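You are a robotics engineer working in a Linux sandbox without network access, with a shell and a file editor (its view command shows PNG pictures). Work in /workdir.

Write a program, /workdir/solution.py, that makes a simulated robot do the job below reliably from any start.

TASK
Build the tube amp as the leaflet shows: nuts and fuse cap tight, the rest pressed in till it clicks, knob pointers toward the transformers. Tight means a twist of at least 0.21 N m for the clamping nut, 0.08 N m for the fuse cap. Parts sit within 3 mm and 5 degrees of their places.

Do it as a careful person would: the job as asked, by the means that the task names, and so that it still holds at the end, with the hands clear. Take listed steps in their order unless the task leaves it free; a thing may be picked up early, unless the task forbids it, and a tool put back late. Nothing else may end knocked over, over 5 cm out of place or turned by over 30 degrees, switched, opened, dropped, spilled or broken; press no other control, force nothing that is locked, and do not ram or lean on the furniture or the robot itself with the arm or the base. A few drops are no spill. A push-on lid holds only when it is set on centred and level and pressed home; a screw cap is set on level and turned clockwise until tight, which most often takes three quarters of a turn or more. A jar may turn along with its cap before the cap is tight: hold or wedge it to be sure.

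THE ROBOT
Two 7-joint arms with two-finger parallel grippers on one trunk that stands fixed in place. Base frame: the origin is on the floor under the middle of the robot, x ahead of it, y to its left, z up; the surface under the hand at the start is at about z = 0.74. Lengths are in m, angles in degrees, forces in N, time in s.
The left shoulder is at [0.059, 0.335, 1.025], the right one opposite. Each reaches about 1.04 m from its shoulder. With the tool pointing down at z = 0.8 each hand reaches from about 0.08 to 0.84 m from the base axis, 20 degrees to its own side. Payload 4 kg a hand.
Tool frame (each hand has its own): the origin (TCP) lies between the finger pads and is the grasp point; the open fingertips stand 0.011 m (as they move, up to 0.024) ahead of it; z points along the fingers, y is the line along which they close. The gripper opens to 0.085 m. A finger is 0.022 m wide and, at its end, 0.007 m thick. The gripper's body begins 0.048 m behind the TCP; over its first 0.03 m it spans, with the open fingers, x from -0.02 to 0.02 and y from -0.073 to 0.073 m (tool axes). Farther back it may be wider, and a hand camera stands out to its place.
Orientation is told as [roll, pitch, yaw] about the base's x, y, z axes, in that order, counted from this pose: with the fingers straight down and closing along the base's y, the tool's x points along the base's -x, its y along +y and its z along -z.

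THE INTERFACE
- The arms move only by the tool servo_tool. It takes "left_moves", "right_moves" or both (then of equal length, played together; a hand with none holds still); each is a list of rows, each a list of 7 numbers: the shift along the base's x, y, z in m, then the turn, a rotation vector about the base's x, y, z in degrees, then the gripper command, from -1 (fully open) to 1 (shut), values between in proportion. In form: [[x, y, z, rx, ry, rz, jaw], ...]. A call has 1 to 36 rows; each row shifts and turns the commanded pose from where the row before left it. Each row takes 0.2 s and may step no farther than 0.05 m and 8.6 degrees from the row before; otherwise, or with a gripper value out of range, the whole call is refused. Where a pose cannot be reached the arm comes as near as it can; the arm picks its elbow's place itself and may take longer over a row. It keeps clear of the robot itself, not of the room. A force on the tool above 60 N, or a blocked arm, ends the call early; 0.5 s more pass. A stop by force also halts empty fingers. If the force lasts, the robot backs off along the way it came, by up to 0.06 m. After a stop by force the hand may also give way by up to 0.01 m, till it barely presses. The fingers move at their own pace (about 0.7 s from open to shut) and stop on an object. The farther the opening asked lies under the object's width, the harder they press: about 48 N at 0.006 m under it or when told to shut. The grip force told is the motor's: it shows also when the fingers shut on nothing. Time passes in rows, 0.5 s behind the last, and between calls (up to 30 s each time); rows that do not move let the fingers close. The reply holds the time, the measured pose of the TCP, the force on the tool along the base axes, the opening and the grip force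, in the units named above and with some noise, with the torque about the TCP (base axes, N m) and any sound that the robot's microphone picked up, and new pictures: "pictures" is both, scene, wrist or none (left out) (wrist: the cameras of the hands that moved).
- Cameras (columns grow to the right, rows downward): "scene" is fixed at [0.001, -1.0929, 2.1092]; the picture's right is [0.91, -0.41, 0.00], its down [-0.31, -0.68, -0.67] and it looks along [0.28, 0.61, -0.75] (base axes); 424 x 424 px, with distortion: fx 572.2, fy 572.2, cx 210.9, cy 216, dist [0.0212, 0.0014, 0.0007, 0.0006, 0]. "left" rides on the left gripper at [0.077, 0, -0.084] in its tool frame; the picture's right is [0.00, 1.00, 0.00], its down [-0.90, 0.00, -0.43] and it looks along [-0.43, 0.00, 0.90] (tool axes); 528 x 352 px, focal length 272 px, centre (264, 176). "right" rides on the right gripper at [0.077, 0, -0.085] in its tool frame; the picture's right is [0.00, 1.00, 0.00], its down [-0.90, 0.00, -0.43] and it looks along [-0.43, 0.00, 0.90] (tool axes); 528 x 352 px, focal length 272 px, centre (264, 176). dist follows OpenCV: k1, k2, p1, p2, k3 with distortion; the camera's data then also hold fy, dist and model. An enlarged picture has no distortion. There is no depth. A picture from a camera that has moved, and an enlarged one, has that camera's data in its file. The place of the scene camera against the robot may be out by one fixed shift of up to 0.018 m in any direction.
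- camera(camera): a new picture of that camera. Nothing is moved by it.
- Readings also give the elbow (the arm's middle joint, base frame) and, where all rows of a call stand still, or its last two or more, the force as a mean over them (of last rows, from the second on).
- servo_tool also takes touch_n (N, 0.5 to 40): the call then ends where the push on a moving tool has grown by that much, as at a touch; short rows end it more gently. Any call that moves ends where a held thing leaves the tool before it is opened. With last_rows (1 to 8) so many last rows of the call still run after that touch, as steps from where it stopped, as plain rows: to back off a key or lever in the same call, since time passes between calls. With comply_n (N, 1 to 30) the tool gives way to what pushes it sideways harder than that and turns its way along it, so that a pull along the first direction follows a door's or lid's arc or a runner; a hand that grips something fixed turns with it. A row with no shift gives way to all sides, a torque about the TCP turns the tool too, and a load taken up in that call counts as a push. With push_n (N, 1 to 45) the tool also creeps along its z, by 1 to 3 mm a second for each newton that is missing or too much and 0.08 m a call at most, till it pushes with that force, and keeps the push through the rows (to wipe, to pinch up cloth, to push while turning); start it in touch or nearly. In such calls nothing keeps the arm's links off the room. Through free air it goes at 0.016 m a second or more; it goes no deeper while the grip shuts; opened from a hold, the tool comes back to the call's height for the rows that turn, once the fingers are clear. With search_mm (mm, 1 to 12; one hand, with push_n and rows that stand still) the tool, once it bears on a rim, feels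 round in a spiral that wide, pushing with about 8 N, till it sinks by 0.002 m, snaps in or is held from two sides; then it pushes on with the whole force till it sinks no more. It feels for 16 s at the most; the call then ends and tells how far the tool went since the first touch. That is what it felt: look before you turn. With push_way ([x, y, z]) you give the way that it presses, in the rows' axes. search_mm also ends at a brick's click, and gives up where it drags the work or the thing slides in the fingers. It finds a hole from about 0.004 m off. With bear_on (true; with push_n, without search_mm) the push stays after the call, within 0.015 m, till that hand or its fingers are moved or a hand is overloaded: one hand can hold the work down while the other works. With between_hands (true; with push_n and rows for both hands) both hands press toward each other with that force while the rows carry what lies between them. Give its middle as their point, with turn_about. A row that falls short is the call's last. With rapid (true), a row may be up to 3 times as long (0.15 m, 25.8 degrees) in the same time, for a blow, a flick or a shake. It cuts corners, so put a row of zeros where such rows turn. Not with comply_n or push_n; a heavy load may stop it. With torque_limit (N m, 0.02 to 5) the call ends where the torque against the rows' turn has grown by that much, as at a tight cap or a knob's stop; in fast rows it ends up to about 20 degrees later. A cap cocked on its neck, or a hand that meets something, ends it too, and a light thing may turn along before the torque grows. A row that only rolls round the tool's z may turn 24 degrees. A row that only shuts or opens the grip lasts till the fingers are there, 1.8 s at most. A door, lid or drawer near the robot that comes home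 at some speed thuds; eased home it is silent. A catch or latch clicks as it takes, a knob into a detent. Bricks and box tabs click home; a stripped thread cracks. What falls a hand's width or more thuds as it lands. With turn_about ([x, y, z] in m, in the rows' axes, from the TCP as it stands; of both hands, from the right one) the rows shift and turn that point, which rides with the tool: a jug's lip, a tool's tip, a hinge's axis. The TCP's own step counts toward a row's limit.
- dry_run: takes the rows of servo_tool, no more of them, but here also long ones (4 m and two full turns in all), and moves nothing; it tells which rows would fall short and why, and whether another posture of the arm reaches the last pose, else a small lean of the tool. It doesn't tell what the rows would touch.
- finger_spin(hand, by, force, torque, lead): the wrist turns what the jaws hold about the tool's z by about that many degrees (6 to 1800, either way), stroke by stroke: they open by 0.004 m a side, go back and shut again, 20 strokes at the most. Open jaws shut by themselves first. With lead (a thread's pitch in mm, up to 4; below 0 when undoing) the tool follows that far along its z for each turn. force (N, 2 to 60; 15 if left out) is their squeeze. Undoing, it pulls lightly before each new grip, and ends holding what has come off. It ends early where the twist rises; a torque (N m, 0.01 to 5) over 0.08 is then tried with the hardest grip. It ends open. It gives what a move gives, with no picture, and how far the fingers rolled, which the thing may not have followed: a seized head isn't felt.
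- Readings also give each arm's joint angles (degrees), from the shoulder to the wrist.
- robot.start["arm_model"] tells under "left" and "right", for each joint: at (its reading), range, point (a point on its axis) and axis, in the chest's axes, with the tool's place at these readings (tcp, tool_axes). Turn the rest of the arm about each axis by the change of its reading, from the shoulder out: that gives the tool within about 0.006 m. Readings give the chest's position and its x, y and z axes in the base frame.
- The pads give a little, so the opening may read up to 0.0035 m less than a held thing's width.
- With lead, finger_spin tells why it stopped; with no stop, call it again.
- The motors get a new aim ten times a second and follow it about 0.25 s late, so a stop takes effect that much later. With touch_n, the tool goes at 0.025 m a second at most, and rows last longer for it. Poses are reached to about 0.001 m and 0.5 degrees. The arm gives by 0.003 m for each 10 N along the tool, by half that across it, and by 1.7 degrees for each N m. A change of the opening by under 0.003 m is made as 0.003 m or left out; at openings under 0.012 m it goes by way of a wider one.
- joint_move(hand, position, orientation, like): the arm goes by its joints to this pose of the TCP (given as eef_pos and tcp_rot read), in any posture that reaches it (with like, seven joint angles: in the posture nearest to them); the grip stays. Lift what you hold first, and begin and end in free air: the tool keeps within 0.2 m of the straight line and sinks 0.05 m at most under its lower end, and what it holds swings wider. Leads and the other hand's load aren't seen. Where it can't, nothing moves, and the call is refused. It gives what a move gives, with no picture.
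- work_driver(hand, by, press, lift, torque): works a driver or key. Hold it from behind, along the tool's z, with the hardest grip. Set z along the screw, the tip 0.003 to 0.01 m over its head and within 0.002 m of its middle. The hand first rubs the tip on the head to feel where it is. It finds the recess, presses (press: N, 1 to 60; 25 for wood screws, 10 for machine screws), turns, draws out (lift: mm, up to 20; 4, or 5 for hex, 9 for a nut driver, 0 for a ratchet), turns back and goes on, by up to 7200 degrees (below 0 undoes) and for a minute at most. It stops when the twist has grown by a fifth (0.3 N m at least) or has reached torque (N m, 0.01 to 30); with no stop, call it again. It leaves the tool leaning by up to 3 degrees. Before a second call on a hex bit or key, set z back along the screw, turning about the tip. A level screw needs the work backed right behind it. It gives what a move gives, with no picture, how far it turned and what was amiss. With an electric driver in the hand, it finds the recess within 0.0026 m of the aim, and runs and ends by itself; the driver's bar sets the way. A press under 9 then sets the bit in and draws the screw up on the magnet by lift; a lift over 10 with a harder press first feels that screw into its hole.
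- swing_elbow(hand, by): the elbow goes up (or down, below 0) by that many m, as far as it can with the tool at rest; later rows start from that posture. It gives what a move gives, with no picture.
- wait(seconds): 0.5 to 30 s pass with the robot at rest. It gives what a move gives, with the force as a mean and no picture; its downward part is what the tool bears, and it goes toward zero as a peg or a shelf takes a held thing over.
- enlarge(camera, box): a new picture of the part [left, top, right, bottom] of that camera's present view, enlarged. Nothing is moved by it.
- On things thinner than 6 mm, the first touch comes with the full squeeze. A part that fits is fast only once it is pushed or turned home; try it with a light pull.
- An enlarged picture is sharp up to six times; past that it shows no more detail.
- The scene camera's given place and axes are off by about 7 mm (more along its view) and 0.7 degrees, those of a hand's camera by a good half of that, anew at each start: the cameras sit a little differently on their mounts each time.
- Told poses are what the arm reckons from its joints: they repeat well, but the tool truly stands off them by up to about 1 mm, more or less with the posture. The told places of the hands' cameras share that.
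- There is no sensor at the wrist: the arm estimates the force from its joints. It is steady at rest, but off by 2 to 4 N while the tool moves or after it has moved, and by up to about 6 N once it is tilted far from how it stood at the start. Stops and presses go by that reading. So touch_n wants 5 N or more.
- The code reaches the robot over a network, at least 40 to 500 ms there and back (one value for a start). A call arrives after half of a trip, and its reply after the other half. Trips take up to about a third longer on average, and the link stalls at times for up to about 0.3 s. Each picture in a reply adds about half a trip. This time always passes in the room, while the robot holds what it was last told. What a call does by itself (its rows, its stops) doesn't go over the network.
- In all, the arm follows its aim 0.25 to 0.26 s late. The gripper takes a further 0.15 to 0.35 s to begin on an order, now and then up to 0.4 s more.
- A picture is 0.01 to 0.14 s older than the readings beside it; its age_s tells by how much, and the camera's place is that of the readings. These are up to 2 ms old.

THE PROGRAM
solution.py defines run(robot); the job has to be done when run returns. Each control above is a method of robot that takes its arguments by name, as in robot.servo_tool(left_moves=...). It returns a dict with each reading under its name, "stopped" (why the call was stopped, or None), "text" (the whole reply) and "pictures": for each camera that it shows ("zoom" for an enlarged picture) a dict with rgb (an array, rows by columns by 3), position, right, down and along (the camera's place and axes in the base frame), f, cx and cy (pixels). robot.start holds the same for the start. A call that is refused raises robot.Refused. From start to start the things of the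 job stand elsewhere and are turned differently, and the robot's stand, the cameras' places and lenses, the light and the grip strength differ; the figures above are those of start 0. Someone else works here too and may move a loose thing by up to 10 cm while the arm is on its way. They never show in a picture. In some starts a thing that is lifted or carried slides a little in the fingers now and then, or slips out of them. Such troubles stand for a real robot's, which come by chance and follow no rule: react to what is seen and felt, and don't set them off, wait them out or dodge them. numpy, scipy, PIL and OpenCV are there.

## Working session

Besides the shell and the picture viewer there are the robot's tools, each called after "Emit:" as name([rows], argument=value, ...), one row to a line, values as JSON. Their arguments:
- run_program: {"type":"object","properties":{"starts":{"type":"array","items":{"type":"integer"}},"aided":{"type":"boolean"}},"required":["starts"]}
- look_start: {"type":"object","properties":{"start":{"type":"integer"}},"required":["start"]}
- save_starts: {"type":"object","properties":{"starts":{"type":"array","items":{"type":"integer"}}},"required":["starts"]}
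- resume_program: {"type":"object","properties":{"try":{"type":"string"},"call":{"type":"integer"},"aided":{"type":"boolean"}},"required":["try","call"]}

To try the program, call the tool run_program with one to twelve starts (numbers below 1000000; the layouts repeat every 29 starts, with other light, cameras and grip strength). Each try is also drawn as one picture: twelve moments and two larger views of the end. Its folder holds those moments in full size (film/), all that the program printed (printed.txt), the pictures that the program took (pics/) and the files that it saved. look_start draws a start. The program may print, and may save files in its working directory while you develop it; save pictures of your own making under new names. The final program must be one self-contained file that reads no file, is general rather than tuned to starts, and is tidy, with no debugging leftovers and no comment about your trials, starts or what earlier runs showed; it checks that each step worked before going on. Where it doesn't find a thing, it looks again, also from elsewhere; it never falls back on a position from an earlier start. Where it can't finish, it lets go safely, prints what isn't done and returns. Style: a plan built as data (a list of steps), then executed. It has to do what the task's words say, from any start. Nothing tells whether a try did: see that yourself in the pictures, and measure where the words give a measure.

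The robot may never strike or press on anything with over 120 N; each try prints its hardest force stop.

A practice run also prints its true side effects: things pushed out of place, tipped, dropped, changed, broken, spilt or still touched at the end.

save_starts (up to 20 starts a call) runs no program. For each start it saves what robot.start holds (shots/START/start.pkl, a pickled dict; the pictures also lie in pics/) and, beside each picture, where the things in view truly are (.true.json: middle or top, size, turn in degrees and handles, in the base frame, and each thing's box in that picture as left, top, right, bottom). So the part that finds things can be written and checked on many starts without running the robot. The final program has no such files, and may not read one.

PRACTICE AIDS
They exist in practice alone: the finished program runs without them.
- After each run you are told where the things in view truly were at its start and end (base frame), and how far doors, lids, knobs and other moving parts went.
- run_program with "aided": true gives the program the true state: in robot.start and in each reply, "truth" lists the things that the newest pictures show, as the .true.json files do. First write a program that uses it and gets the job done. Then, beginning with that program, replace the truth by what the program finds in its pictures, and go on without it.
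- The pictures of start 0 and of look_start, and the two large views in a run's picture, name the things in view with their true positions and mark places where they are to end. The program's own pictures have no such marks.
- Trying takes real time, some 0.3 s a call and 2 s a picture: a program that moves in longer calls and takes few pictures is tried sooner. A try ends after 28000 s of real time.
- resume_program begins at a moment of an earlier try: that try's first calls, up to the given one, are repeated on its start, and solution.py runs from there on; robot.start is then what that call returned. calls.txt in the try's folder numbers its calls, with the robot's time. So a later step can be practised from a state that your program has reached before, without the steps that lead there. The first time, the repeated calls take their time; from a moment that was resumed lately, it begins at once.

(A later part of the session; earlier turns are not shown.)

```bash
cd /workdir && cat src/50_arm.py src/90_job.py
```

```text
# ---------------------------------------------------------------- the arms

JOINT_LIMITS = np.array([175, 126, 175, 145, 175, 117, 175])
UPPER_ARM, FOREARM, WRIST_TO_TCP, LINK_RADIUS = 0.4208, 0.3143, 0.3095, 0.07
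SWIVELS = np.arange(-90, 91, 10)        # the elbow's way round, from straight up to the outside
JOINT_GIVE, TOOL_GIVE = 1.05e-3, 0.3 * MM       # in rad per N m, and in m per N
STILL = np.zeros(6)
HALF_TURN = np.diag([-1.0, -1.0, 1.0])


def euler_zyz(matrices, sign):
    """The z-y-z angles of each rotation, with that sign for the middle one."""
    m = matrices * sign
    return np.degrees([np.arctan2(m[:, 1, 2], m[:, 0, 2]),
                       np.arccos(np.clip(matrices[:, 2, 2], -1, 1)) * sign,
                       np.arctan2(m[:, 2, 1], -m[:, 2, 0])]).T


class Linkage:
    """An arm's kinematics, good to about a centimetre: enough to choose postures by."""

    def __init__(self, shoulder, sign):
        self.shoulder, self.sign = shoulder, sign
        self.signs = np.array([-sign, 1, sign, 1, sign, 1, sign])

    def links(self, postures):
        """The elbow, the wrist and the tool's axes at each posture."""
        angles = np.radians(postures * self.signs)
        upper = Rotation.from_euler("ZYZ", angles[:, :3]).as_matrix()
        fore = upper @ Rotation.from_rotvec(np.outer(angles[:, 3], Y)).as_matrix()
        tool = fore @ Rotation.from_euler("ZYZ", angles[:, 4:]).as_matrix() @ HALF_TURN
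        elbow = self.shoulder + UPPER_ARM * upper[:, :, 2]
        return elbow, elbow + FOREARM * fore[:, :, 2], tool

    def tools(self, postures):
        _, wrists, tools = self.links(postures)
        return [Pose(wrist + WRIST_TO_TCP * tool[:, 2], tool) for wrist, tool in zip(wrists, tools)]

    def balls(self, postures):
        """The room that the upper arm and the forearm take up at each posture."""
        elbow, wrist, _ = self.links(postures)
        points = [self.shoulder + (elbow - self.shoulder) * k for k in (0.5, 0.75, 1)]
        points += [elbow + (wrist - elbow) * k for k in (0.25, 0.5, 0.75, 1)]
        return np.dstack([np.stack(points, 1), np.full((len(elbow), len(points)), LINK_RADIUS)])

    def rounded(self, tool):
        """A tool pose to the centimetre, rather toward the middle of the reach."""
        span = tool.p - WRIST_TO_TCP * tool.z - self.shoulder
        return Pose((tool.p - 0.035 * (span - 0.5 * unit(span))).round(2), tool.R)

    def postures(self, tool):
        """Joint angles for a tool pose, at each swivel, twice over; None if it is out of reach."""
        span = tool.p - WRIST_TO_TCP * tool.z - self.shoulder
        length = np.linalg.norm(span)
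        if not 0.25 < length < UPPER_ARM + FOREARM - 0.006:
            return None
        up, outward, ahead = axes(span, Z).T
        along = (UPPER_ARM ** 2 - FOREARM ** 2 + length ** 2) / (2 * length)
        swivel = np.radians(SWIVELS)[:, None]
        aside = np.cos(swivel) * up - np.sin(swivel) * outward * self.sign
        upper = (along * ahead + np.sqrt(UPPER_ARM ** 2 - along ** 2) * aside) / UPPER_ARM
        fore = (span - UPPER_ARM * upper) / FOREARM
        hinge = unit(np.cross(upper, fore))
        upper_axes, fore_axes = (np.stack([np.cross(hinge, z), hinge, z], 2) for z in (upper, fore))
        bend = np.full((len(SWIVELS), 1), angle(upper[0], fore[0]))
        wrist = euler_zyz(fore_axes.transpose(0, 2, 1) @ tool.R @ HALF_TURN, 1)
        branches = [np.hstack([euler_zyz(upper_axes, sign), bend, wrist]) for sign in (1, -1)]
        return np.vstack(branches) * self.signs

    @staticmethod
    def strain(postures):
        """A cost for each posture from postures(): near a limit, stretched, or with the elbow down."""
        margin = (JOINT_LIMITS - abs(postures)).min(1)
        cost = np.maximum(25 - margin, 0) ** 2 / 150 + np.maximum(30 - postures[:, 3], 0) / 10
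        cost += np.tile((SWIVELS - 10) / 60, 2) ** 2 + np.maximum(15 - postures[:, 5], 0) / 20
        return np.where(margin > 4, cost, np.inf)

    def give(self, posture):
        """How the tool yields to one newton along each base axis: a shift in m, a turn in rad."""
        here, *moved = self.tools(posture + np.eye(8, 7, -1))
        rates = np.array([[*np.degrees(tool.p - here.p), *turn_vector(tool.R @ here.R.T)] for tool in moved])
        return JOINT_GIVE * rates.T @ rates[:, :3] + TOOL_GIVE * np.eye(6, 3)


class Trouble(Exception):
    """Something did not go as it should."""


class Refusal(Trouble):
    """A move cannot be made."""


class Arm:
    """One arm, with its gripper and its camera."""

    def __init__(self, robot, side):
        self.robot, self.side = robot, side
        self.sign = 1 if side == "left" else -1
        chest = np.array(robot.start["chest position"])
        self.linkage = Linkage(chest + [0.06, 0.33 * self.sign, 0], self.sign)
        self.mount = Pose()         # where the camera truly sits against its told place
        self.chassis = None         # where this arm sees the chassis
        self.jaw = -1.0
        self.load = None            # the part in the fingers, with its pose in the tool frame
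        self.load_width = 0.0
        self.sounds = []            # a snap as a part clicks home, a pop as it comes out
        self.read(robot.start)
        self.aim = self.tool

    def listen(self, reply):
        self.sounds += re.findall("snap|pop", "".join(re.findall("heard:.*", reply["text"])))

    def read(self, reply, may_stop=False):
        turned = Rotation.from_euler("xyz", reply[self.side + "_tcp_rot"], degrees=True)
        self.tool = Pose(reply[self.side + "_eef_pos"], turned.as_matrix() @ DOWN)
        self.joints = np.array(reply[self.side + "_joint angles"])
        self.opening = reply[self.side + "_width"]
        self.force = np.array(reply[self.side + "_force"])
        self.stopped = reply["stopped"]
        self.listen(reply)
        if self.stopped:
            self.aim = self.tool
        if self.load and self.opening < self.load_width - 3.5 * MM:
            self.load = None
            raise Trouble("it slipped out of the fingers")
        if self.stopped and (not may_stop or "passed its limit" in self.stopped):
            raise Trouble(self.stopped)

    def balls(self):
        """The room that the hand and its load take up, in the tool frame."""
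        spheres = hand_balls(round(self.opening, 3))
        if self.load is None:
            return spheres
        return np.vstack([spheres, carried(self.load.kind.skin, self.load.pose)])

    def carrying(self, pose):
        """The tool pose at which the load has that pose."""
        return pose @ self.load.pose.inverse()

    def rows(self, rows, **options):
        """Runs rows of shifts and turns; tells whether they ran out, or one of the options ended them."""
        rows = [[*map(float, row), self.jaw] for row in rows]
        for first in range(0, len(rows), 36):
            moves = {self.side + "_moves": rows[first:first + 36]}
            self.read(self.robot.servo_tool(**moves, **options), may_stop=bool(options))
            if self.stopped:
                return False
        return True

    def slide(self, goal, step=0.02, rest=0, **options):
        """Moves the tool straight to goal and lets it rest for so many rows."""
        change = np.concatenate([goal.p - self.aim.p, turn_vector(goal.R @ self.aim.R.T)])
        count = int(max(np.linalg.norm(change[:3]) / step, np.linalg.norm(change[3:]) / 7)) + 1
        self.aim = goal
        return self.rows([change / count] * count + [STILL] * rest, **options)

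    def lower(self, goal, beyond=3 * MM):
        """Goes down to goal, or that much farther, till it touches; it starts at rest above it."""
        aside = (self.aim.p - self.tool.p) * [1, 1, 0]
        self.slide(goal.shifted(aside - beyond * Z), 0.004, rest=2, touch_n=7)

    def swing(self, goal, posture, splits=2):
        """Moves by the joints; a move that is refused is tried in halves."""
        angles = Rotation.from_matrix(goal.R @ DOWN).as_euler("xyz", degrees=True)
        try:
            reply = self.robot.joint_move(hand=self.side, position=goal.p.tolist(),
                                          orientation=angles.tolist(), like=posture.tolist())
        except self.robot.Refused as reason:
            if not splits:
                raise Refusal(f"the {self.side} arm cannot go there: {reason}") from None
            halfway = (self.joints + posture) / 2
            self.swing(self.linkage.tools(halfway[None])[0], halfway, splits - 1)
            self.swing(goal, posture, splits - 1)
        else:
            self.aim = goal
            self.read(reply)

    def grip(self, opening):
        self.jaw = float(np.clip(1 - 2 * opening / FULL_OPENING, -1, 1))
        self.rows([STILL])

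    def rest(self):
        self.read(self.robot.wait(seconds=0.5))

    def press(self, force, floor):
        """Bears straight down, harder and harder, till a click, that force or the height floor."""
        start, free, heard = self.aim, self.force[2], len(self.sounds)
        give, push = self.linkage.give(self.joints)[:, 2], 0

        def bear(newtons, rest):
            place = np.append(start.p[:2], self.tool.p[2]) - give[:3] * newtons
            self.slide(Pose(place, cv2.Rodrigues(-give[3:] * newtons)[0] @ start.R), 0.004, rest)

        for _ in range(10):
            push, before = min(push + 12, force), self.tool.p[2]
            bear(push, 2)
            push = max(push - (before - self.tool.p[2]) / give[2], self.force[2] - free - 3)
            if "snap" in self.sounds[heard:] or push > force - 1.5 or self.tool.p[2] < floor:
                break
        bear(0, 1)

    def search(self):
        """Feels round for the hole under the held part, then takes off the push that is left."""
        free, attitude = self.force, self.aim.R
        self.rows([STILL] * 5, push_n=10, search_mm=4, push_way=[0, 0, -1])
        for _ in range(6):
            felt = self.force - free
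            if np.linalg.norm(felt) < 3.5:
                break
            ease = self.linkage.give(self.joints)[:3] @ felt
            self.rows([np.append(ease / 3, [0, 0, 0])] * 3 + [STILL] * 2)
        self.aim = Pose(self.tool.p, self.aim.R)
        self.slide(Pose(self.tool.p, attitude), rest=1)

    def screw(self, torque):
        """Turns what is between the fingers clockwise for a while; tells whether it took that torque."""
        self.read(self.robot.finger_spin(hand=self.side, by=1440, force=25, torque=torque, lead=1), True)
        self.aim, self.jaw = self.tool, 1 - 2 * self.opening / FULL_OPENING
        return "rose to the torque" in (self.stopped or "")

    def sees(self, target, radius=0.0):
        """Whether a level disc round target is in the camera's view, clear of the fingers."""
        points = self.tool.inner(target + radius * np.array([X, Y, -X, -Y]))
        local = (CAMERA @ self.mount).inner(points)
        inside = (FOCAL * abs(local[:, :2]) < PICTURE / 2 * local[:, 2:]).all()
        return inside and not hand_shadow(self.opening).hides(points, CAMERA.p).any()

    def photo(self, target=None, span=None):
        """A picture; with a target, enlarged so that its height takes in span there."""
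        if target is None:
            reply, name = self.robot.camera(camera=self.side), self.side
        else:
            local = (self.tool @ CAMERA @ self.mount).inner(target)
            half = np.clip(FOCAL * span / 2 / local[2] / PICTURE[1], 1 / 12, 0.5) * PICTURE
            centre = np.clip(PICTURE / 2 + FOCAL * local[:2] / local[2], half, PICTURE - half)
            box = np.rint([*(centre - half), *(centre + half)]).astype(int).tolist()
            reply, name = self.robot.enlarge(camera=self.side, box=box), "zoom"
        self.listen(reply)
        return Picture(reply["pictures"][name], self.side, self.tool, self.opening, self.mount, target)
# ---------------------------------------------------------------- handling the parts

ATTEMPTS = 10                               # handlings for one step, detours included
LIGHT_PUSH, GRIP_PUSH = 11, 35              # in N, with the part in the fingers
TOP_PUSHES = [48, 53, 53]                   # in N, with the fingertips on its top


class Builder:
    """Carries out the steps of the plan."""

    def __init__(self, robot):
        self.bench = Bench(robot)
        self.lookout = Lookout(self.bench)
        self.held = None        # the kind of part that ought to be in the fingers
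        self.focus = None       # where the part for the present step was last

    def prepare(self):
        self.lookout.find_chassis()
        for arm in self.bench.arms:
            self.lookout.calibrate(arm)
        self.lookout.find_leaflet()
        for _ in range(2):
            if max(map(self.bench.missing, KINDS)) > 0:
                self.lookout.survey_bench()

    def choose(self, step):
        """The next move for a step, planned on a close look at a part for it; None if there is none."""
        bench, stuck = self.bench, []
        for _ in range(4):
            parts = [part for part in bench.loose
                     if part.kind is step.kind and not any(overlap(part, other) for other in stuck)]
            if not parts:
                self.lookout.seek(step.kind)
                stuck = []
                continue
            if self.focus is None:
                self.focus = max(parts, key=lambda part: part.trust).pose.p
            known = min(parts, key=lambda part: np.linalg.norm(part.pose.p - self.focus))
            part = self.lookout.inspect(known)
            if part is None:
                self.lookout.seek(step.kind, known.pose.p)
            elif move := Planner(bench, part, step).next_move():
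                return move
            else:
                stuck.append(part)
        return None

    def approach(self, move):
        """Brings the hand before a part and looks once more; gives the tool pose at the part."""
        arm, part = move.arm, move.part
        self.bench.travel(arm, [backed(part.pose @ move.hold.tool, APPROACH)], move.posture)
        arm.grip(move.opening)
        self.lookout.confirm(part, arm.photo(part.pose.p, 0.11))
        return part.pose @ move.hold.tool

    def roll(self, move):
        arm, shift = move.arm, move.goal.p - move.part.pose.p
        touch = self.approach(move)
        with self.bench.trying(touch):
            arm.slide(touch.shifted(8 * MM * Z), 0.01, rest=3)
            arm.lower(touch)
            arm.slide(Pose(arm.tool.p - 3 * MM * Z, touch.R), rest=2)
            arm.slide(arm.aim.shifted(2 * shift), 2 * MM, rest=5)
            move.part.pose = move.goal
            arm.slide(arm.aim.shifted(0.01 * Z), 1.5 * MM)
            arm.slide(touch.shifted(LIFT * Z))

    def pick(self, move):
        arm, part, hold = move.arm, move.part, move.hold
        grasp = self.approach(move)
        with self.bench.trying(grasp):
            arm.slide(backed(grasp, 0.04), rest=2)
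            if not arm.slide(grasp, rest=3, touch_n=10):
                arm.slide(backed(grasp, APPROACH), 0.01)
                raise Trouble("the fingers met something on their way")
            missed = grasp.inner(arm.tool.p) * [1, 0, 1]
            arm.grip(0)
            arm.rest()
            if not -4.5 * MM < arm.opening - hold.width < 2.5 * MM:
                arm.grip(max(move.opening, arm.opening + 6 * MM))
                arm.slide(backed(grasp, APPROACH), 0.01)
                raise Trouble("the fingers did not close on it")
            self.bench.loose.remove(part)
            arm.load, arm.load_width = Part(part.kind, hold.tool.inverse().shifted(-missed)), arm.opening
            self.held = part.kind
            arm.slide(grasp.shifted(0.02 * Z), 0.007)
            arm.slide(grasp.shifted(LIFT * Z))

    def bring(self, arm, goal):
        tool, rise = arm.carrying(goal), self.bench.rise(arm.load.kind, goal)
        self.bench.travel(arm, [tool.shifted(rise * Z), tool, backed(tool, RETREAT)])

    def let_go(self, arm, pose):
        """Leaves the held part at that pose."""
        part = Part(self.held, pose, trust=1, support=0.5)
        self.bench.loose.append(part)
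        self.held = arm.load = None
        arm.grip(arm.load_width + RELEASE + 0.5 * MM)
        arm.rest()
        arm.slide(backed(arm.aim, RETREAT), 0.01)
        return part

    def put_down(self, arm, goal):
        self.bring(arm, goal)
        arm.rest()
        if self.lookout.check_load(arm):
            arm.slide(arm.carrying(goal).shifted(0.012 * Z), rest=3)
        arm.lower(arm.carrying(goal), 1 * MM)
        self.let_go(arm, arm.tool @ arm.load.pose)

    def line_up(self, arm, step, spin):
        """Holds the part just over its socket; gives its seat as this arm sees it."""
        clear = (max(step.rim, step.peak) - step.height) * MM * Z
        planned = arm.carrying(self.bench.frame @ step.seat @ spin)
        arm.slide(planned.shifted(clear + 0.015 * Z), 0.012, rest=4)
        if not self.lookout.check_load(arm):
            raise Trouble("it cannot be made out in the fingers")
        seat = self.lookout.check_chassis(arm, step) @ step.seat @ spin
        tool = arm.carrying(seat)
        hand = carried(hand_balls(round(arm.opening + RELEASE, 3)), tool.shifted(step.slack * MM * Z))
        swung = np.linalg.norm(turn_vector(tool.R @ planned.R.T))
        if swung > 20 or clearance(self.bench.fixtures(), hand) < -1.5 * MM:
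            raise Trouble("it has shifted too far in the fingers")
        arm.slide(tool.shifted(clear + 3 * MM * Z), 0.005, rest=4)
        return seat

    def insert(self, arm, step, goal):
        """Lowers the held part into its socket, as far as the fingers can push it; gives the seat."""
        self.bring(arm, goal)
        for _ in range(2):
            seat = self.line_up(arm, step, Pose(R=self.bench.frame.R.T @ goal.R))
            home = arm.carrying(seat).p[2]
            caught = home + (step.rim - step.height - (1 if step.action == "screw" else 2)) * MM
            arm.lower(arm.carrying(seat))
            if arm.tool.p[2] > caught:
                arm.press(LIGHT_PUSH, caught - 2 * MM)
            if arm.tool.p[2] > caught:
                arm.search()
            if arm.tool.p[2] <= caught:
                break
        else:
            raise Trouble("it does not go into its place")
        if step.action == "press" and not step.slack and not self.all_clicked(1):
            arm.press(GRIP_PUSH, home - 2 * MM)
        elif step.action == "lay" and arm.tool.p[2] > home + 1.5 * MM:
            arm.press(LIGHT_PUSH, home)
        return seat

    @staticmethod
    def tighten(arm, step, seat):
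        """Screws the held part down, with some torque to spare; tells whether it got tight."""
        home, arm.load = arm.carrying(seat), None
        for spare in [1.5] * 5 + [1.2] * 2:
            if arm.screw(step.torque * spare):
                return True
            if arm.opening < arm.load_width:
                break
            arm.slide(Pose(np.append(home.p[:2], max(arm.tool.p[2], home.p[2])), axes(-Z, arm.tool.R[:, 0])),
                      rest=2)
        return False

    def all_clicked(self, more):
        """Whether the mounted parts, and so many more, were heard to click home and not to pop out."""
        mounted = sum(part.kind in PRESSED for part in self.bench.mounted)
        return self.bench.heard("snap") - self.bench.heard("pop") >= mounted + more

    def press_top(self, part, pushes):
        """Presses on a part's top with the shut fingertips, till all parts have clicked."""
        bench, options = self.bench, []
        top, obstacles = part.pose.outer((part.kind.top + fingertip(0)) * Z), bench.obstacles()
        for arm, yaw in itertools.product(bench.arms, range(0, 360, 30)):
            tool = Pose(top, turn(Z, yaw) @ DOWN)
            tools = [tool.shifted(0.03 * Z), tool]
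            start = arm.joints if arm is bench.active else PARKED
            posture, cost = bench.nearest(bench.postures(arm, tools, bench.room(arm)), start)
            gap = min(clearance(obstacles, carried(arm.balls(), tools[0])),
                      clearance(obstacles, carried(hand_balls(0), tool.shifted(5 * MM * Z))))
            if posture is not None and gap > 4 * MM:
                options.append((cost + 2 * (arm is not bench.active), arm, tools, posture))
        if not options:
            return
        _, arm, (above, tool), posture = min(options, key=first)
        bench.travel(arm, [above, tool], posture)
        arm.grip(0)
        for force in pushes:
            arm.slide(tool.shifted(0.012 * Z), rest=3)
            arm.lower(tool)
            with contextlib.suppress(Trouble):
                arm.press(force, tool.p[2] - 5 * MM)
            if self.all_clicked(1):
                break
        arm.slide(above)

    def click_home(self, part):
        """Presses a part home, and any others again if one was heard to pop out."""
        bench = self.bench
        self.press_top(part, TOP_PUSHES)
        for other in sorted(bench.mounted, key=lambda other: np.linalg.norm(other.pose.p - part.pose.p)):
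            if other.kind in PRESSED and bench.heard("pop") and not self.all_clicked(1):
                self.press_top(other, TOP_PUSHES[:1])
        if not self.all_clicked(1):
            raise Trouble("it does not click")

    def mount(self, arm, step, goal):
        bench = self.bench
        with bench.trying(arm.carrying(goal)):
            seat = self.insert(arm, step, goal)
            tight = step.action == "screw" and self.tighten(arm, step, seat)
            part = self.let_go(arm, seat)
            if step.action == "screw" and not tight:
                raise Trouble("it does not get tight")
            if step.action != "press":
                self.lookout.check_seat(arm, part, 2.5 * MM)
            elif step.kind is KNOB or not self.all_clicked(1):
                self.lookout.check_seat(arm, part, (step.rim - step.height + 1) * MM)
        if step.action == "press" and not self.all_clicked(1):
            self.click_home(part)
        bench.loose.remove(part)
        bench.mounted.append(part)

    def clear_hand(self, step):
        """Gets the working hand out into the open, and empty."""
        bench, arm, room = self.bench, self.bench.active, 8 * MM
        if arm.load:
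            with contextlib.suppress(Trouble):
                arm.rest()
        if self.held and not arm.load:
            below = Pose(np.append(arm.tool.p[:2], bench.frame.p[2] + PART_LEVEL))
            seat = bench.frame @ step.seat
            fallen = seat if np.linalg.norm((seat.p - below.p)[:2]) < 0.03 else below
            bench.loose.append(Part(self.held, fallen, trust=1, support=0.5))
            self.held, self.focus, room = None, fallen.p, 0.025
        if clearance(bench.obstacles(), carried(arm.balls(), arm.tool)) < room:
            arm.slide(arm.tool.shifted(LIFT * Z), 0.01)
        if arm.load:
            goal = Planner(bench, Part(self.held, arm.tool @ arm.load.pose), step).resting_place(arm)
            self.focus = goal.p
            self.put_down(arm, goal)

    def do(self, step):
        """Mounts one part, by as many handlings as that takes."""
        self.bench.failed, self.focus = [], None
        for _ in range(ATTEMPTS):
            try:
                self.clear_hand(step)
                move = self.choose(step)
                if move is None:
                    break
                if not move.hold.width:
                    self.roll(move)
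                    continue
                self.pick(move)
                if move.part.kind is step.kind:
                    self.focus = move.goal.p
                if move.final:
                    return self.mount(move.arm, step, move.goal)
                self.put_down(move.arm, move.goal)
            except Trouble as trouble:
                print(f"The {step.kind.name}: {trouble}.")
        raise Trouble(f"the {step.kind.name} could not be mounted")

    def leave(self, step):
        """Sets down whatever is still held, and takes both hands away."""
        bench = self.bench
        with contextlib.suppress(Trouble):
            if bench.active:
                self.clear_hand(step)
        for arm in bench.arms:
            with contextlib.suppress(Trouble):
                if arm.load:
                    arm.lower(arm.tool, 0.25)
                    self.let_go(arm, arm.tool @ arm.load.pose)
                bench.park(arm)


def run(robot):
    builder, steps = Builder(robot), list(PLAN)
    try:
        builder.prepare()
        while steps:
            builder.do(steps[0])
            steps.pop(0)
    except Trouble as trouble:
        print(f"Stopped, as {trouble}. Not mounted: {', '.join(step.kind.name for step in steps)}.")
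    else:
        print("The amp is built.")
    builder.leave(steps[0] if steps else PLAN[-1])
```

```bash
cd /workdir && cat src/70_bench.py src/75_lookout.py
```

```text
# ---------------------------------------------------------------- the bench, and ways through it

PARKED = np.array([0.0, -15, 0, 60, 0, 60, 0])      # the posture of the arm that is not at work
APPROACH, LIFT, RETREAT = 0.08, 0.07, 0.06          # the straight ways to a part, up with it and back
ROBOT_STAND = solids(Box((-200, -450, -600), (130, 450, -270)), Box((-120, -60, -300), (40, 60, 800)),
                     *(Box((5, y - 55, -300), (115, y + 55, 60)) for y in (-330, 330)))


class Bench:
    """What is known of the room, with the two arms in it. One arm works at a time."""

    def __init__(self, robot):
        self.arms = [Arm(robot, "left"), Arm(robot, "right")]
        self.chest = Pose(robot.start["chest position"])
        self.active = None
        self.frame = Pose([0.45, -0.1, 0.8])        # a wary guess, till the chassis is found
        self.leaflet = None
        self.loose, self.mounted = [], []
        self.failed = []                            # tool poses that did not work in this step

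    def other(self, arm):
        return self.arms[self.arms[0] is arm]

    def heard(self, sound):
        return sum(arm.sounds.count(sound) for arm in self.arms)

    def missing(self, kind):
        """How many more parts of a kind the plan needs than are known."""
        return NEEDED.count(kind) - sum(part.kind is kind for part in self.loose + self.mounted)

    def surroundings(self):
        if self.leaflet is None:
            stands = [self.frame @ place(150, y, -60) for y in (-140, 140)]
        else:
            stands = [self.leaflet]
        return Group([(FLOORS, self.frame), (SURROUNDINGS, self.frame), (ROBOT_STAND, self.chest)]
                     + [(LEAFLET_STAND, stand @ Pose(R=LEAFLET_LEAN)) for stand in stands])

    def fixtures(self):
        """The chassis with what is mounted on it, and the racks."""
        return Group([(CHASSIS, self.frame), (FITTINGS, self.frame)]
                     + [(part.kind.body, part.pose) for part in self.mounted])

    def obstacles(self, without=()):
        """All that a hand can meet."""
        return Group([(self.surroundings(), Pose()), (self.fixtures(), Pose())]
                     + [(part.kind.body, part.pose) for part in self.loose if part not in without])

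    @contextlib.contextmanager
    def trying(self, *tools):
        """Remembers these tool poses if something goes wrong."""
        try:
            yield
        except Trouble:
            self.failed += tools
            raise

    def bad_luck(self, tool):
        """A cost for a tool pose that is like one at which something went wrong."""
        return sum(8 * np.exp(-np.sum((failed.R - tool.R) ** 2) / 0.6) for failed in self.failed
                   if np.linalg.norm(failed.p - tool.p) < 0.025)

    def rise(self, kind, goal):
        """How far above its goal a part is brought, so that it clears what stands around."""
        if goal.p[2] + kind.bottom < self.frame.p[2] - 0.02:
            return LIFT
        top = max([part.pose.p[2] + part.kind.top for part in self.mounted] + [self.frame.p[2] + 0.037])
        return round(top + 0.02 - goal.p[2] - kind.bottom, 3)

    def room(self, arm, other_posture=PARKED):
        """All that an arm's links can meet."""
        linkage, posture = self.other(arm).linkage, other_posture[None]
        hand = carried(BODY_BALLS[BODY_BALLS[:, 3] > 0.02], linkage.tools(posture)[0])
        spheres = np.vstack([linkage.balls(posture)[0], hand])
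        return Group([(self.surroundings(), Pose())] + [(Ball(r), Pose(p)) for *p, r in spheres])

    @staticmethod
    def postures(arm, tools, room):
        """Postures at the first tool pose from which the others are in easy reach, with costs."""
        families = [arm.linkage.postures(tool) for tool in tools]
        if any(family is None for family in families):
            return np.zeros((0, 7)), np.zeros(0)
        families = np.array(families)
        spheres = arm.linkage.balls(families[:, :len(SWIVELS)].reshape(-1, 7))
        spheres = spheres.reshape(len(tools), len(SWIVELS), -1, 4)
        hands = np.array([tool.outer(-0.1 * Z) for tool in tools])[:, None, None]
        to_hand = np.linalg.norm(spheres[:, :, :2, :3] - hands, axis=3).min(2) - 0.15
        gaps = np.tile(np.minimum(clearance(room, spheres, 0.05), to_hand).min(0), 2)
        change = abs(families - families[0]).max((0, 2))
        costs = np.max([Linkage.strain(family) for family in families], 0)
        costs += np.where(gaps > 0.015, (0.05 - gaps) * 50, np.inf)
        costs += np.where(change < 50, np.maximum(change - 25, 0) / 15, np.inf)
        return families[0][costs < np.inf], costs[costs < np.inf]

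    @staticmethod
    def nearest(options, start):
        """The best of those postures for an arm that comes from start, with its cost."""
        postures, costs = options
        if len(costs) == 0:
            return None, np.inf
        change = abs(postures - start)
        costs = costs + change.max(1) / 150 + change[:, :6].sum(1) / 400
        return postures[costs.argmin()], costs.min()

    def route(self, arm, obstacles, room, margin, start, goal, error=np.zeros(3), detours=3):
        """Postures that lead from start to goal, clear by that margin; None if none are found.

        error is how far the tool truly is from where the linkage puts it at start.
        """
        shares = np.linspace(0, 1, int(abs(goal - start).max() / 2.5) + 3)[:, None]
        path = start + (goal - start) * shares
        tools = [tool.shifted(error * (1 - s)) for tool, s in zip(arm.linkage.tools(path), shares)]
        hand = arm.balls()
        gaps = np.minimum(clearance(obstacles, np.array([carried(hand, tool) for tool in tools])),
                          clearance(room, arm.linkage.balls(path)))
        places = np.array([tool.p for tool in tools])
        ends = [gaps[k] + 0.2 * np.linalg.norm(places - places[k], axis=1) for k in (0, -1)]
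        lack = np.minimum(np.minimum(*ends), margin) - 2 * MM - gaps
        if lack.max() <= 0:
            bow = np.linalg.norm(places - places[0] - (places[-1] - places[0]) * shares, axis=1)
            if bow.max() < 0.14 and places[:, 2].min() > places[[0, -1], 2].min() - 0.03:
                return [goal]
            vias, detours = [path[len(path) // 2]], detours + 1
        elif detours:
            k = lack.argmax()
            away = np.clip(self.frame.p + [-0.08, 0, 0] - places[k], -0.1, 0.1) * [1, 1, 0]
            vias = [self.nearest(self.postures(arm, [tools[k].shifted(shift)], room), path[k])[0]
                    for shift in (0.08 * Z, away + 0.15 * Z, away + 0.04 * Z)]
        else:
            return None
        for via in vias:
            if via is None or clearance(obstacles, carried(hand, arm.linkage.tools(via[None])[0])) < 0.01:
                continue
            there = self.route(arm, obstacles, room, margin, start, via, error, detours - 1)
            onward = there and self.route(arm, obstacles, room, margin, via, goal, detours=detours - 1)
            if onward:
                return there + onward
        return None

    def follow(self, arm, goal, posture, roundabout=False):
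        """Takes an arm to a posture along a clear route."""
        room = self.room(arm, self.other(arm).joints)
        obstacles = Group([(self.obstacles(), Pose())]
                          + [member for member in room.members if isinstance(member[0], Ball)])
        error = arm.tool.p - arm.linkage.tools(arm.joints[None])[0].p
        high = np.append(PARKED[:6], (arm.joints[6] + posture[6]) / 2)
        for margin in (0.025, 0.01):
            find = functools.partial(self.route, arm, obstacles, room, margin)
            route = None if roundabout else find(arm.joints, posture, error)
            if not route and (up := find(arm.joints, high, error)) and (down := find(high, posture)):
                route, roundabout = up + down, True
            if route:
                break
        else:
            raise Refusal(f"there is no clear way for the {arm.side} arm")
        try:
            for via in route[:-1]:
                arm.swing(arm.linkage.tools(via[None])[0], via)
            arm.swing(goal, posture)
        except Refusal:
            if roundabout:
                raise
            self.follow(arm, goal, posture, roundabout=True)

    def park(self, arm):
        if abs(arm.joints - PARKED)[[1, 3, 5]].max() > 12:
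            posture = np.append(PARKED[:6], np.clip(arm.joints[6], -150, 150))
            self.follow(arm, arm.linkage.tools(posture[None])[0], posture)

    def travel(self, arm, tools, posture=None):
        """Takes an arm to the first tool pose, in a posture that serves for the others too."""
        self.park(self.other(arm))
        self.active = arm
        if posture is None:
            posture, _ = self.nearest(self.postures(arm, tools, self.room(arm)), arm.joints)
        with self.trying(*tools[:2]):
            if posture is None:
                raise Refusal(f"that is out of the {arm.side} arm's reach")
            self.follow(arm, tools[0], posture)
# ---------------------------------------------------------------- looking

SIGHT = unit(CAMERA.R @ [0, -0.15, 1])      # a line of sight that is well clear of the fingers
PART_LEVEL = -0.036                         # where the middle of a loose part mostly lies
CLOSE_UP = [0.23, 0.29]                     # distances for a close look, the better one first


def viewpoint(target, distance, yaw, pitch):
    """The tool pose at which the camera looks at target."""
    attitude = turn(Z, yaw) @ turn(Y, pitch) @ DOWN
    return Pose(target - attitude @ (CAMERA.p + SIGHT * distance), attitude)


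def likeness(eye, target, pictures):
    """How many of the pictures saw target from about the same direction as eye."""
    return sum(np.exp(-(angle(eye - target, p.eye.p - target) / 18) ** 2) for p in pictures)


class Lookout:
    """Keeps the bench's knowledge up to date with the hand cameras."""

    def __init__(self, bench):
        self.bench, self.spotter = bench, Spotter()
        self.surveyed = []

    def stand_by(self, target, distances, before, arms=None, part=None, end_on=False):
        """Takes an arm to where its camera sees target, or the part there, from a new side."""
        bench, options = self.bench, []
        obstacles, fixtures = bench.obstacles(), bench.fixtures()
        marks = part.pose.outer(part.kind.skin[:, :3]) if part else target[None] + 0.005 * Z
        marks = marks[marks[:, 2] > target[2]]
        for arm in arms or bench.arms:
            room = bench.room(arm)
            across = max(0, (bench.frame.p[1] - target[1]) * arm.sign - 0.03)
            start = arm.joints if arm is bench.active else PARKED
            for distance, yaw, pitch in itertools.product(distances, range(0, 360, 30), (0, -18, 25)):
                tool = viewpoint(target, distance, yaw, pitch)
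                eye = tool.outer(CAMERA.p)
                cost = 4 * likeness(eye, target, before) + 6 * fixtures.hides(marks, eye).mean()
                cost += 15 * (distance - distances[0]) + 15 * across + (arm is not bench.active)
                if end_on:
                    cost += 8 * max(0, 0.5 - abs(unit(eye - target) @ part.pose.z))
                options.append((cost + bench.bad_luck(tool), arm, tool, room, start))
        ranked = []
        for cost, arm, tool, room, start in sorted(options, key=first):
            if len(ranked) > 3 and cost > min(map(first, ranked)):
                break
            if clearance(obstacles, carried(arm.balls(), tool)) > 0.02:
                posture, effort = bench.nearest(bench.postures(arm, [tool], room), start)
                if posture is not None:
                    ranked.append((cost + effort, arm, tool, posture))
        for _, arm, tool, posture in sorted(ranked, key=first)[:3]:
            with contextlib.suppress(Refusal):
                bench.travel(arm, [tool], posture)
                arm.rest()
                return arm
        raise Refusal("there is no place to look from")

    def spot_chassis(self, arm):
        """Looks for the chassis from where the arm stands; its pose, or None."""
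        for x, y in itertools.product((0.46, 0.6), (0, -0.13, 0.13)):
            target = np.array([x, y, self.bench.frame.p[2]])
            if not arm.sees(target):
                continue
            for sighting in self.spotter.sightings(arm.photo(target, 0.2)):
                if sighting.label is not MIDDLE_OCTAL:
                    continue
                middle = meeting_point([sighting], target[2] + 5 * MM) - 5 * MM * Z
                pictures = [arm.photo(), arm.photo(middle, 0.2)]
                guess = Pose(middle, axes(Z, common_axis([sighting]))) @ MIDDLE_OCTAL.inverse()
                fits = [fit_chassis(guess @ Pose(R=turn(Z, yaw)), pictures, [5, 5, 5, 0.5, 0.5, 4], 0.012)
                        for yaw in (-12, -6, 0, 6, 12)]
                best = max(fits, key=lambda fit: fit.support)
                if best.support > 0.35:
                    return level(best.pose)
        return None

    def find_chassis(self):
        bench, before = self.bench, []
        frame = self.spot_chassis(bench.arms[0]) or self.spot_chassis(bench.arms[1])
        while frame is None and len(before) < 5:
            arm = self.stand_by(np.array([0.52, 0, 0.8]), [0.36], before, bench.arms[1:])
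            before.append(arm.photo())
            frame = self.spot_chassis(arm)
        if frame is None:
            raise Trouble("the chassis is not to be seen")
        bench.frame = frame

    def calibrate(self, arm):
        """Finds how the arm's camera sits, from views of the chassis in several attitudes."""
        bench, views = self.bench, []
        for yaw, pitch in ((10, -20), (90, 30), (180, 35), (190, -10), (265, 25), (50, 0), (140, 0)):
            if len(views) == 5:
                break
            try:
                bench.travel(arm, [viewpoint(bench.frame.p, 0.27, yaw * arm.sign, pitch)])
            except Refusal:
                continue
            arm.rest()
            pictures = [arm.photo(), arm.photo(bench.frame.p, 0.19)]
            fit = fit_chassis(bench.frame, pictures, [5, 5, 5, 0.5, 0.5, 1], 0.01)
            if fit.support > 0.4:
                views.append((pictures[0].told, fit.pose))
        if len(views) < 3:
            raise Trouble(f"the {arm.side} camera cannot be calibrated")
        arm.mount, arm.chassis = solve_mount(views)
        bench.frame = arm.chassis.toward(bench.other(arm).chassis or arm.chassis, 0.5)

    def find_leaflet(self):
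        bench, pictures = self.bench, []
        for y in (-0.13, 0.13, -0.2, 0.2):
            target = bench.frame.outer([0.19, y, -0.02])
            pictures.append(self.stand_by(target, [0.36, 0.42], pictures).photo())
            fit = fit_leaflet(bench.frame, pictures) if len(pictures) % 2 == 0 else None
            if fit and fit.support > 0.35:
                bench.leaflet = fit.pose
                return

    def survey(self, targets, before=()):
        """Looks at each target from two sides and takes in what lies there."""
        bench, taken = self.bench, [[] for _ in targets]
        fixtures = bench.fixtures()
        for target, own in zip(targets, taken):
            for _ in range(2):
                if len(own) >= 2:
                    break
                earlier = own + [p for p in before if np.allclose(p.target, target)]
                try:
                    arm = self.stand_by(target, [0.3, 0.36], earlier)
                except Refusal:
                    break
                eye = arm.tool.outer(CAMERA.p)
                for spot, pictures in zip(targets, taken):
                    fresh = len(pictures) < 2 and likeness(eye, spot, pictures) < 0.5
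                    open_view = angle(eye - spot, Z) < 38 and not fixtures.hides(spot[None], eye)[0]
                    if spot is target or fresh and open_view and arm.sees(spot, 0.075):
                        pictures.append(arm.photo(spot, 0.21))
        pictures = sum(taken, [])
        self.study(pictures)
        return pictures

    def survey_bench(self):
        """Looks all round the chassis; from the second time on, from other sides, and on top of it too."""
        bench = self.bench
        spots = [(x, y * bench.active.sign, PART_LEVEL if abs(x) > 0.1 or abs(y) > 0.2 else 0.02)
                 for k, y in enumerate((0.42, 0.28, 0.14, 0, -0.14, -0.28, -0.42))
                 for x in (-0.17, -0.05, 0.07, 0.18)[::(-1) ** k]]
        spots = [spot for spot in spots if spot[2] < 0 or self.surveyed]
        self.surveyed = self.survey(list(bench.frame.outer(spots)), self.surveyed)

    def seek(self, kind, place=None):
        """If a part of this kind is missing, looks for it: round a place first, then everywhere."""
        bench = self.bench
        if place is not None and bench.missing(kind) > 0:
            middle = np.append(place[:2], bench.frame.p[2] + PART_LEVEL / 2)
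            self.survey([middle + 0.09 * way for way in (X, Y, -X, -Y)])
        if bench.missing(kind) > 0:
            self.survey_bench()

    def study(self, pictures):
        """Brings the list of loose parts into line with these pictures."""
        bench, fixtures = self.bench, self.bench.fixtures()
        sightings = [s for picture in pictures for s in self.spotter.sightings(picture)
                     if all(s.miss(part.pose.p) > 0.01 for part in bench.mounted)]
        if not bench.mounted and all(s.label is not FUSE for s in sightings):
            height = bench.frame.p[2] + MAT_LEVEL + FUSE.body.radius
            sightings += [s for picture in pictures for s in lying_fuses(picture, height, fixtures)]
        found, fresh = [], []
        for kind in KINDS:
            own = [s for s in sightings if s.label is kind]
            for same, point in gather(own, bench.frame.p[2] + PART_LEVEL):
                part = Part(kind, Pose(point, axes(common_axis(same))), sum(s.score for s in same))
                found.append((part, same))
        for part, same in sorted(found, key=lambda entry: -entry[0].trust):
            rivals = [new for new, _ in fresh] + (bench.loose if len(same) == 1 else [])
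            if part.trust > 0.45 and not any(overlap(part, rival, same) for rival in rivals):
                fresh.append((part, same))
        kept = [old for old in bench.loose if not any(overlap(old, new) for new, _ in fresh)
                and sum(self.in_view(old, picture, fixtures) for picture in pictures) < 2]
        bench.loose = kept + [part for part, _ in fresh]
        for part, same in fresh:
            views = [s.picture for s in sorted(same, key=lambda s: -s.score)[:3]]
            fit = fit_part(part.kind, part.pose, views, self.around(part))
            part.pose, part.support, part.views = fit.pose, fit.support, views
            part.sureness = sum(s.way * s.score for s in same) @ fit.pose.z
            part.trust = min(part.trust, 1.5) * fit.support
        for part in sorted(bench.loose, key=lambda part: part.trust):
            surplus = part.trust < 0.45 and bench.missing(part.kind) < 0
            if surplus or part.support < 0.25 or fixtures.distance(part.pose.p) < -3.5 * MM:
                bench.loose.remove(part)

    @staticmethod
    def in_view(part, picture, fixtures):
        point = part.pose.p[None] + 0.005 * Z
        return picture.shows(point, 40)[0] and not fixtures.hides(point, picture.eye.p)[0]

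    def around(self, part):
        """What may hide a part from a camera."""
        near = [other for other in self.bench.loose
                if other is not part and np.linalg.norm(other.pose.p - part.pose.p) < 0.1]
        return Group([(self.bench.fixtures(), Pose())] + [(o.kind.body, o.pose) for o in near])

    def inspect(self, part):
        """Takes a close look at a part; gives it as it lies now, or None if it is gone."""
        bench, kind, pictures, arms = self.bench, part.kind, [], None
        while len(pictures) < 4:
            target, end_on = part.pose.p, kind is SHIELD or len(pictures) > 1
            arms = [self.stand_by(target, CLOSE_UP, pictures, arms, part, end_on)]
            pictures.append(arms[0].photo(target, 0.13))
            if len(pictures) < 2:
                continue
            self.study(pictures)
            near = [new for new in bench.loose if new.kind is kind and new.views[0] in pictures]
            if near:
                part = min(near, key=lambda new: np.linalg.norm(new.pose.p - target))
                sure = fit_every_way(part, self.around(part)) > 0.05 or kind in REVERSIBLE
                if len(part.views) > 1 and part.support > 0.3 and (sure or len(pictures) == 4):
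                    return part
            elif len(pictures) > 2:
                break
        bench.loose = [other for other in bench.loose if other is not part]
        fit = fit_part(kind, part.pose, pictures, self.around(part))
        part = Part(kind, fit.pose, fit.support, fit.support, views=pictures)
        if fit.support < 0.36 or any(overlap(part, other) for other in bench.loose):
            return None
        bench.loose.append(part)
        return part

    def confirm(self, part, picture):
        """Checks by one more picture that a part still lies there, and refines its pose."""
        around = self.around(part)
        own = [view for view in part.views if view.side == picture.side] or part.views
        fit = fit_part(part.kind, part.pose, own + [picture], around, rough=False)
        alone = fit_solid(part.kind.look, fit.pose, [picture], [0.4, 0.4, 0.4, 0.3, 0.3, 0.01],
                          1.2 * MM, around)
        if alone.support < 0.55 * part.support or np.linalg.norm(alone.pose.p - part.pose.p) > 3 * MM:
            raise Trouble(f"the {part.kind.name} is no longer where it was")
        part.pose = fit.pose

    @staticmethod
    def check_load(arm):
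        """Sees how the part sits in the fingers; tells whether that could be made out."""
        load = arm.load
        middle = arm.tool @ Pose(load.pose.p)
        pictures = [arm.photo(middle.p, 2 * load.kind.body.reach + 0.03)]
        solid = Group([(load.kind.look, Pose(R=load.pose.R))])
        unmoved = fit_solid(solid, middle, pictures, [0.3, 0.4, 0.3, 0.3, 0.5, 0.3], 1.2 * MM)

        def worth(fit):
            change = middle.inverse() @ fit.pose
            evidence = 0.1 + (fit.support - 0.1) * fit.points / max(unmoved.points, fit.points, 1)
            return evidence - 10 * np.linalg.norm(change.p) - 0.012 * angle(change.z, Z)

        best = max((fit_solid(solid, middle @ place(x, 0, z), pictures, [2, 0.3, 2, 0.3, 3, 0.3], 4 * MM)
                    for x, z in itertools.product(range(-12, 13, 4), repeat=2)), key=worth)
        if worth(best) > max(unmoved.support + 0.06, 0.22):
            best = fit_solid(solid, best.pose, pictures, [1, 0.1, 1, 0.1, 1, 0.1], 1.2 * MM)
        else:
            best = replace(unmoved, pose=middle)
        pose = best.pose @ Pose(R=load.pose.R)
        if load.kind is KNOB:
            fits = [fit_solid(solids(POINTER), guess, pictures, [0.3, 0.3, 0.3, 0.1, 0.1, 4], 1.5 * MM,
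                              Group([(KNOB.body, pose.shifted(-0.5 * MM * pose.z))]))
                    for guess in (pose, turn_to_pointer(pose, pictures))]
            pose = next((Pose(pose.p, fit.pose.R) for fit in fits if fit.support > 0.6), pose)
        load.pose = arm.tool.inverse() @ pose
        return best.support > 0.22

    def check_chassis(self, arm, step):
        """The chassis as this arm sees it near a socket, in its present posture."""
        picture = arm.photo(arm.chassis.outer(step.socket.p), 0.11)
        around = Group([(part.kind.body, part.pose) for part in self.bench.mounted]
                       + [(arm.load.kind.body, arm.tool @ arm.load.pose)])
        fit = fit_solid(CHASSIS, arm.chassis, [picture], [1, 1, 0.1, 0.01, 0.01, 0.02], 2 * MM,
                        around, wobble=0.01 * MM)
        return fit.pose if fit.support > 0.25 else arm.chassis

    def check_seat(self, arm, part, proud):
        """Makes sure that a part stands in its socket, rightly turned, and no higher than by proud."""
        seat, pictures = part.pose, []
        while len(pictures) < 4:
            if pictures or not arm.sees(seat.p, 0.01):
                self.stand_by(seat.p, CLOSE_UP, pictures, [arm], part)
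            else:
                arm.rest()
            pictures.append(arm.photo(seat.p, 0.13))
            if len(pictures) > 1:
                fit = fit_part(part.kind, seat.shifted(proud / 3 * Z), pictures, self.around(part))
                off = seat.inverse() @ fit.pose
                placed = np.linalg.norm(off.p[:2]) < 3 * MM and off.p[2] < proud and angle(off.z, Z) < 6
                if fit.support > 0.27 and placed and (part.kind is not KNOB or angle(off.R[:, 0], X) < 4.5):
                    return
        raise Trouble("it does not stand in its place")


def overlap(part, other, sightings=()):
    """Whether two findings must be of the same thing."""
    apart = np.linalg.norm(part.pose.p - other.pose.p)
    if len(sightings) == 1:
        apart = sightings[0].miss(other.pose.p)
    return apart < (0.018 if part.kind is other.kind else 0.01)
```

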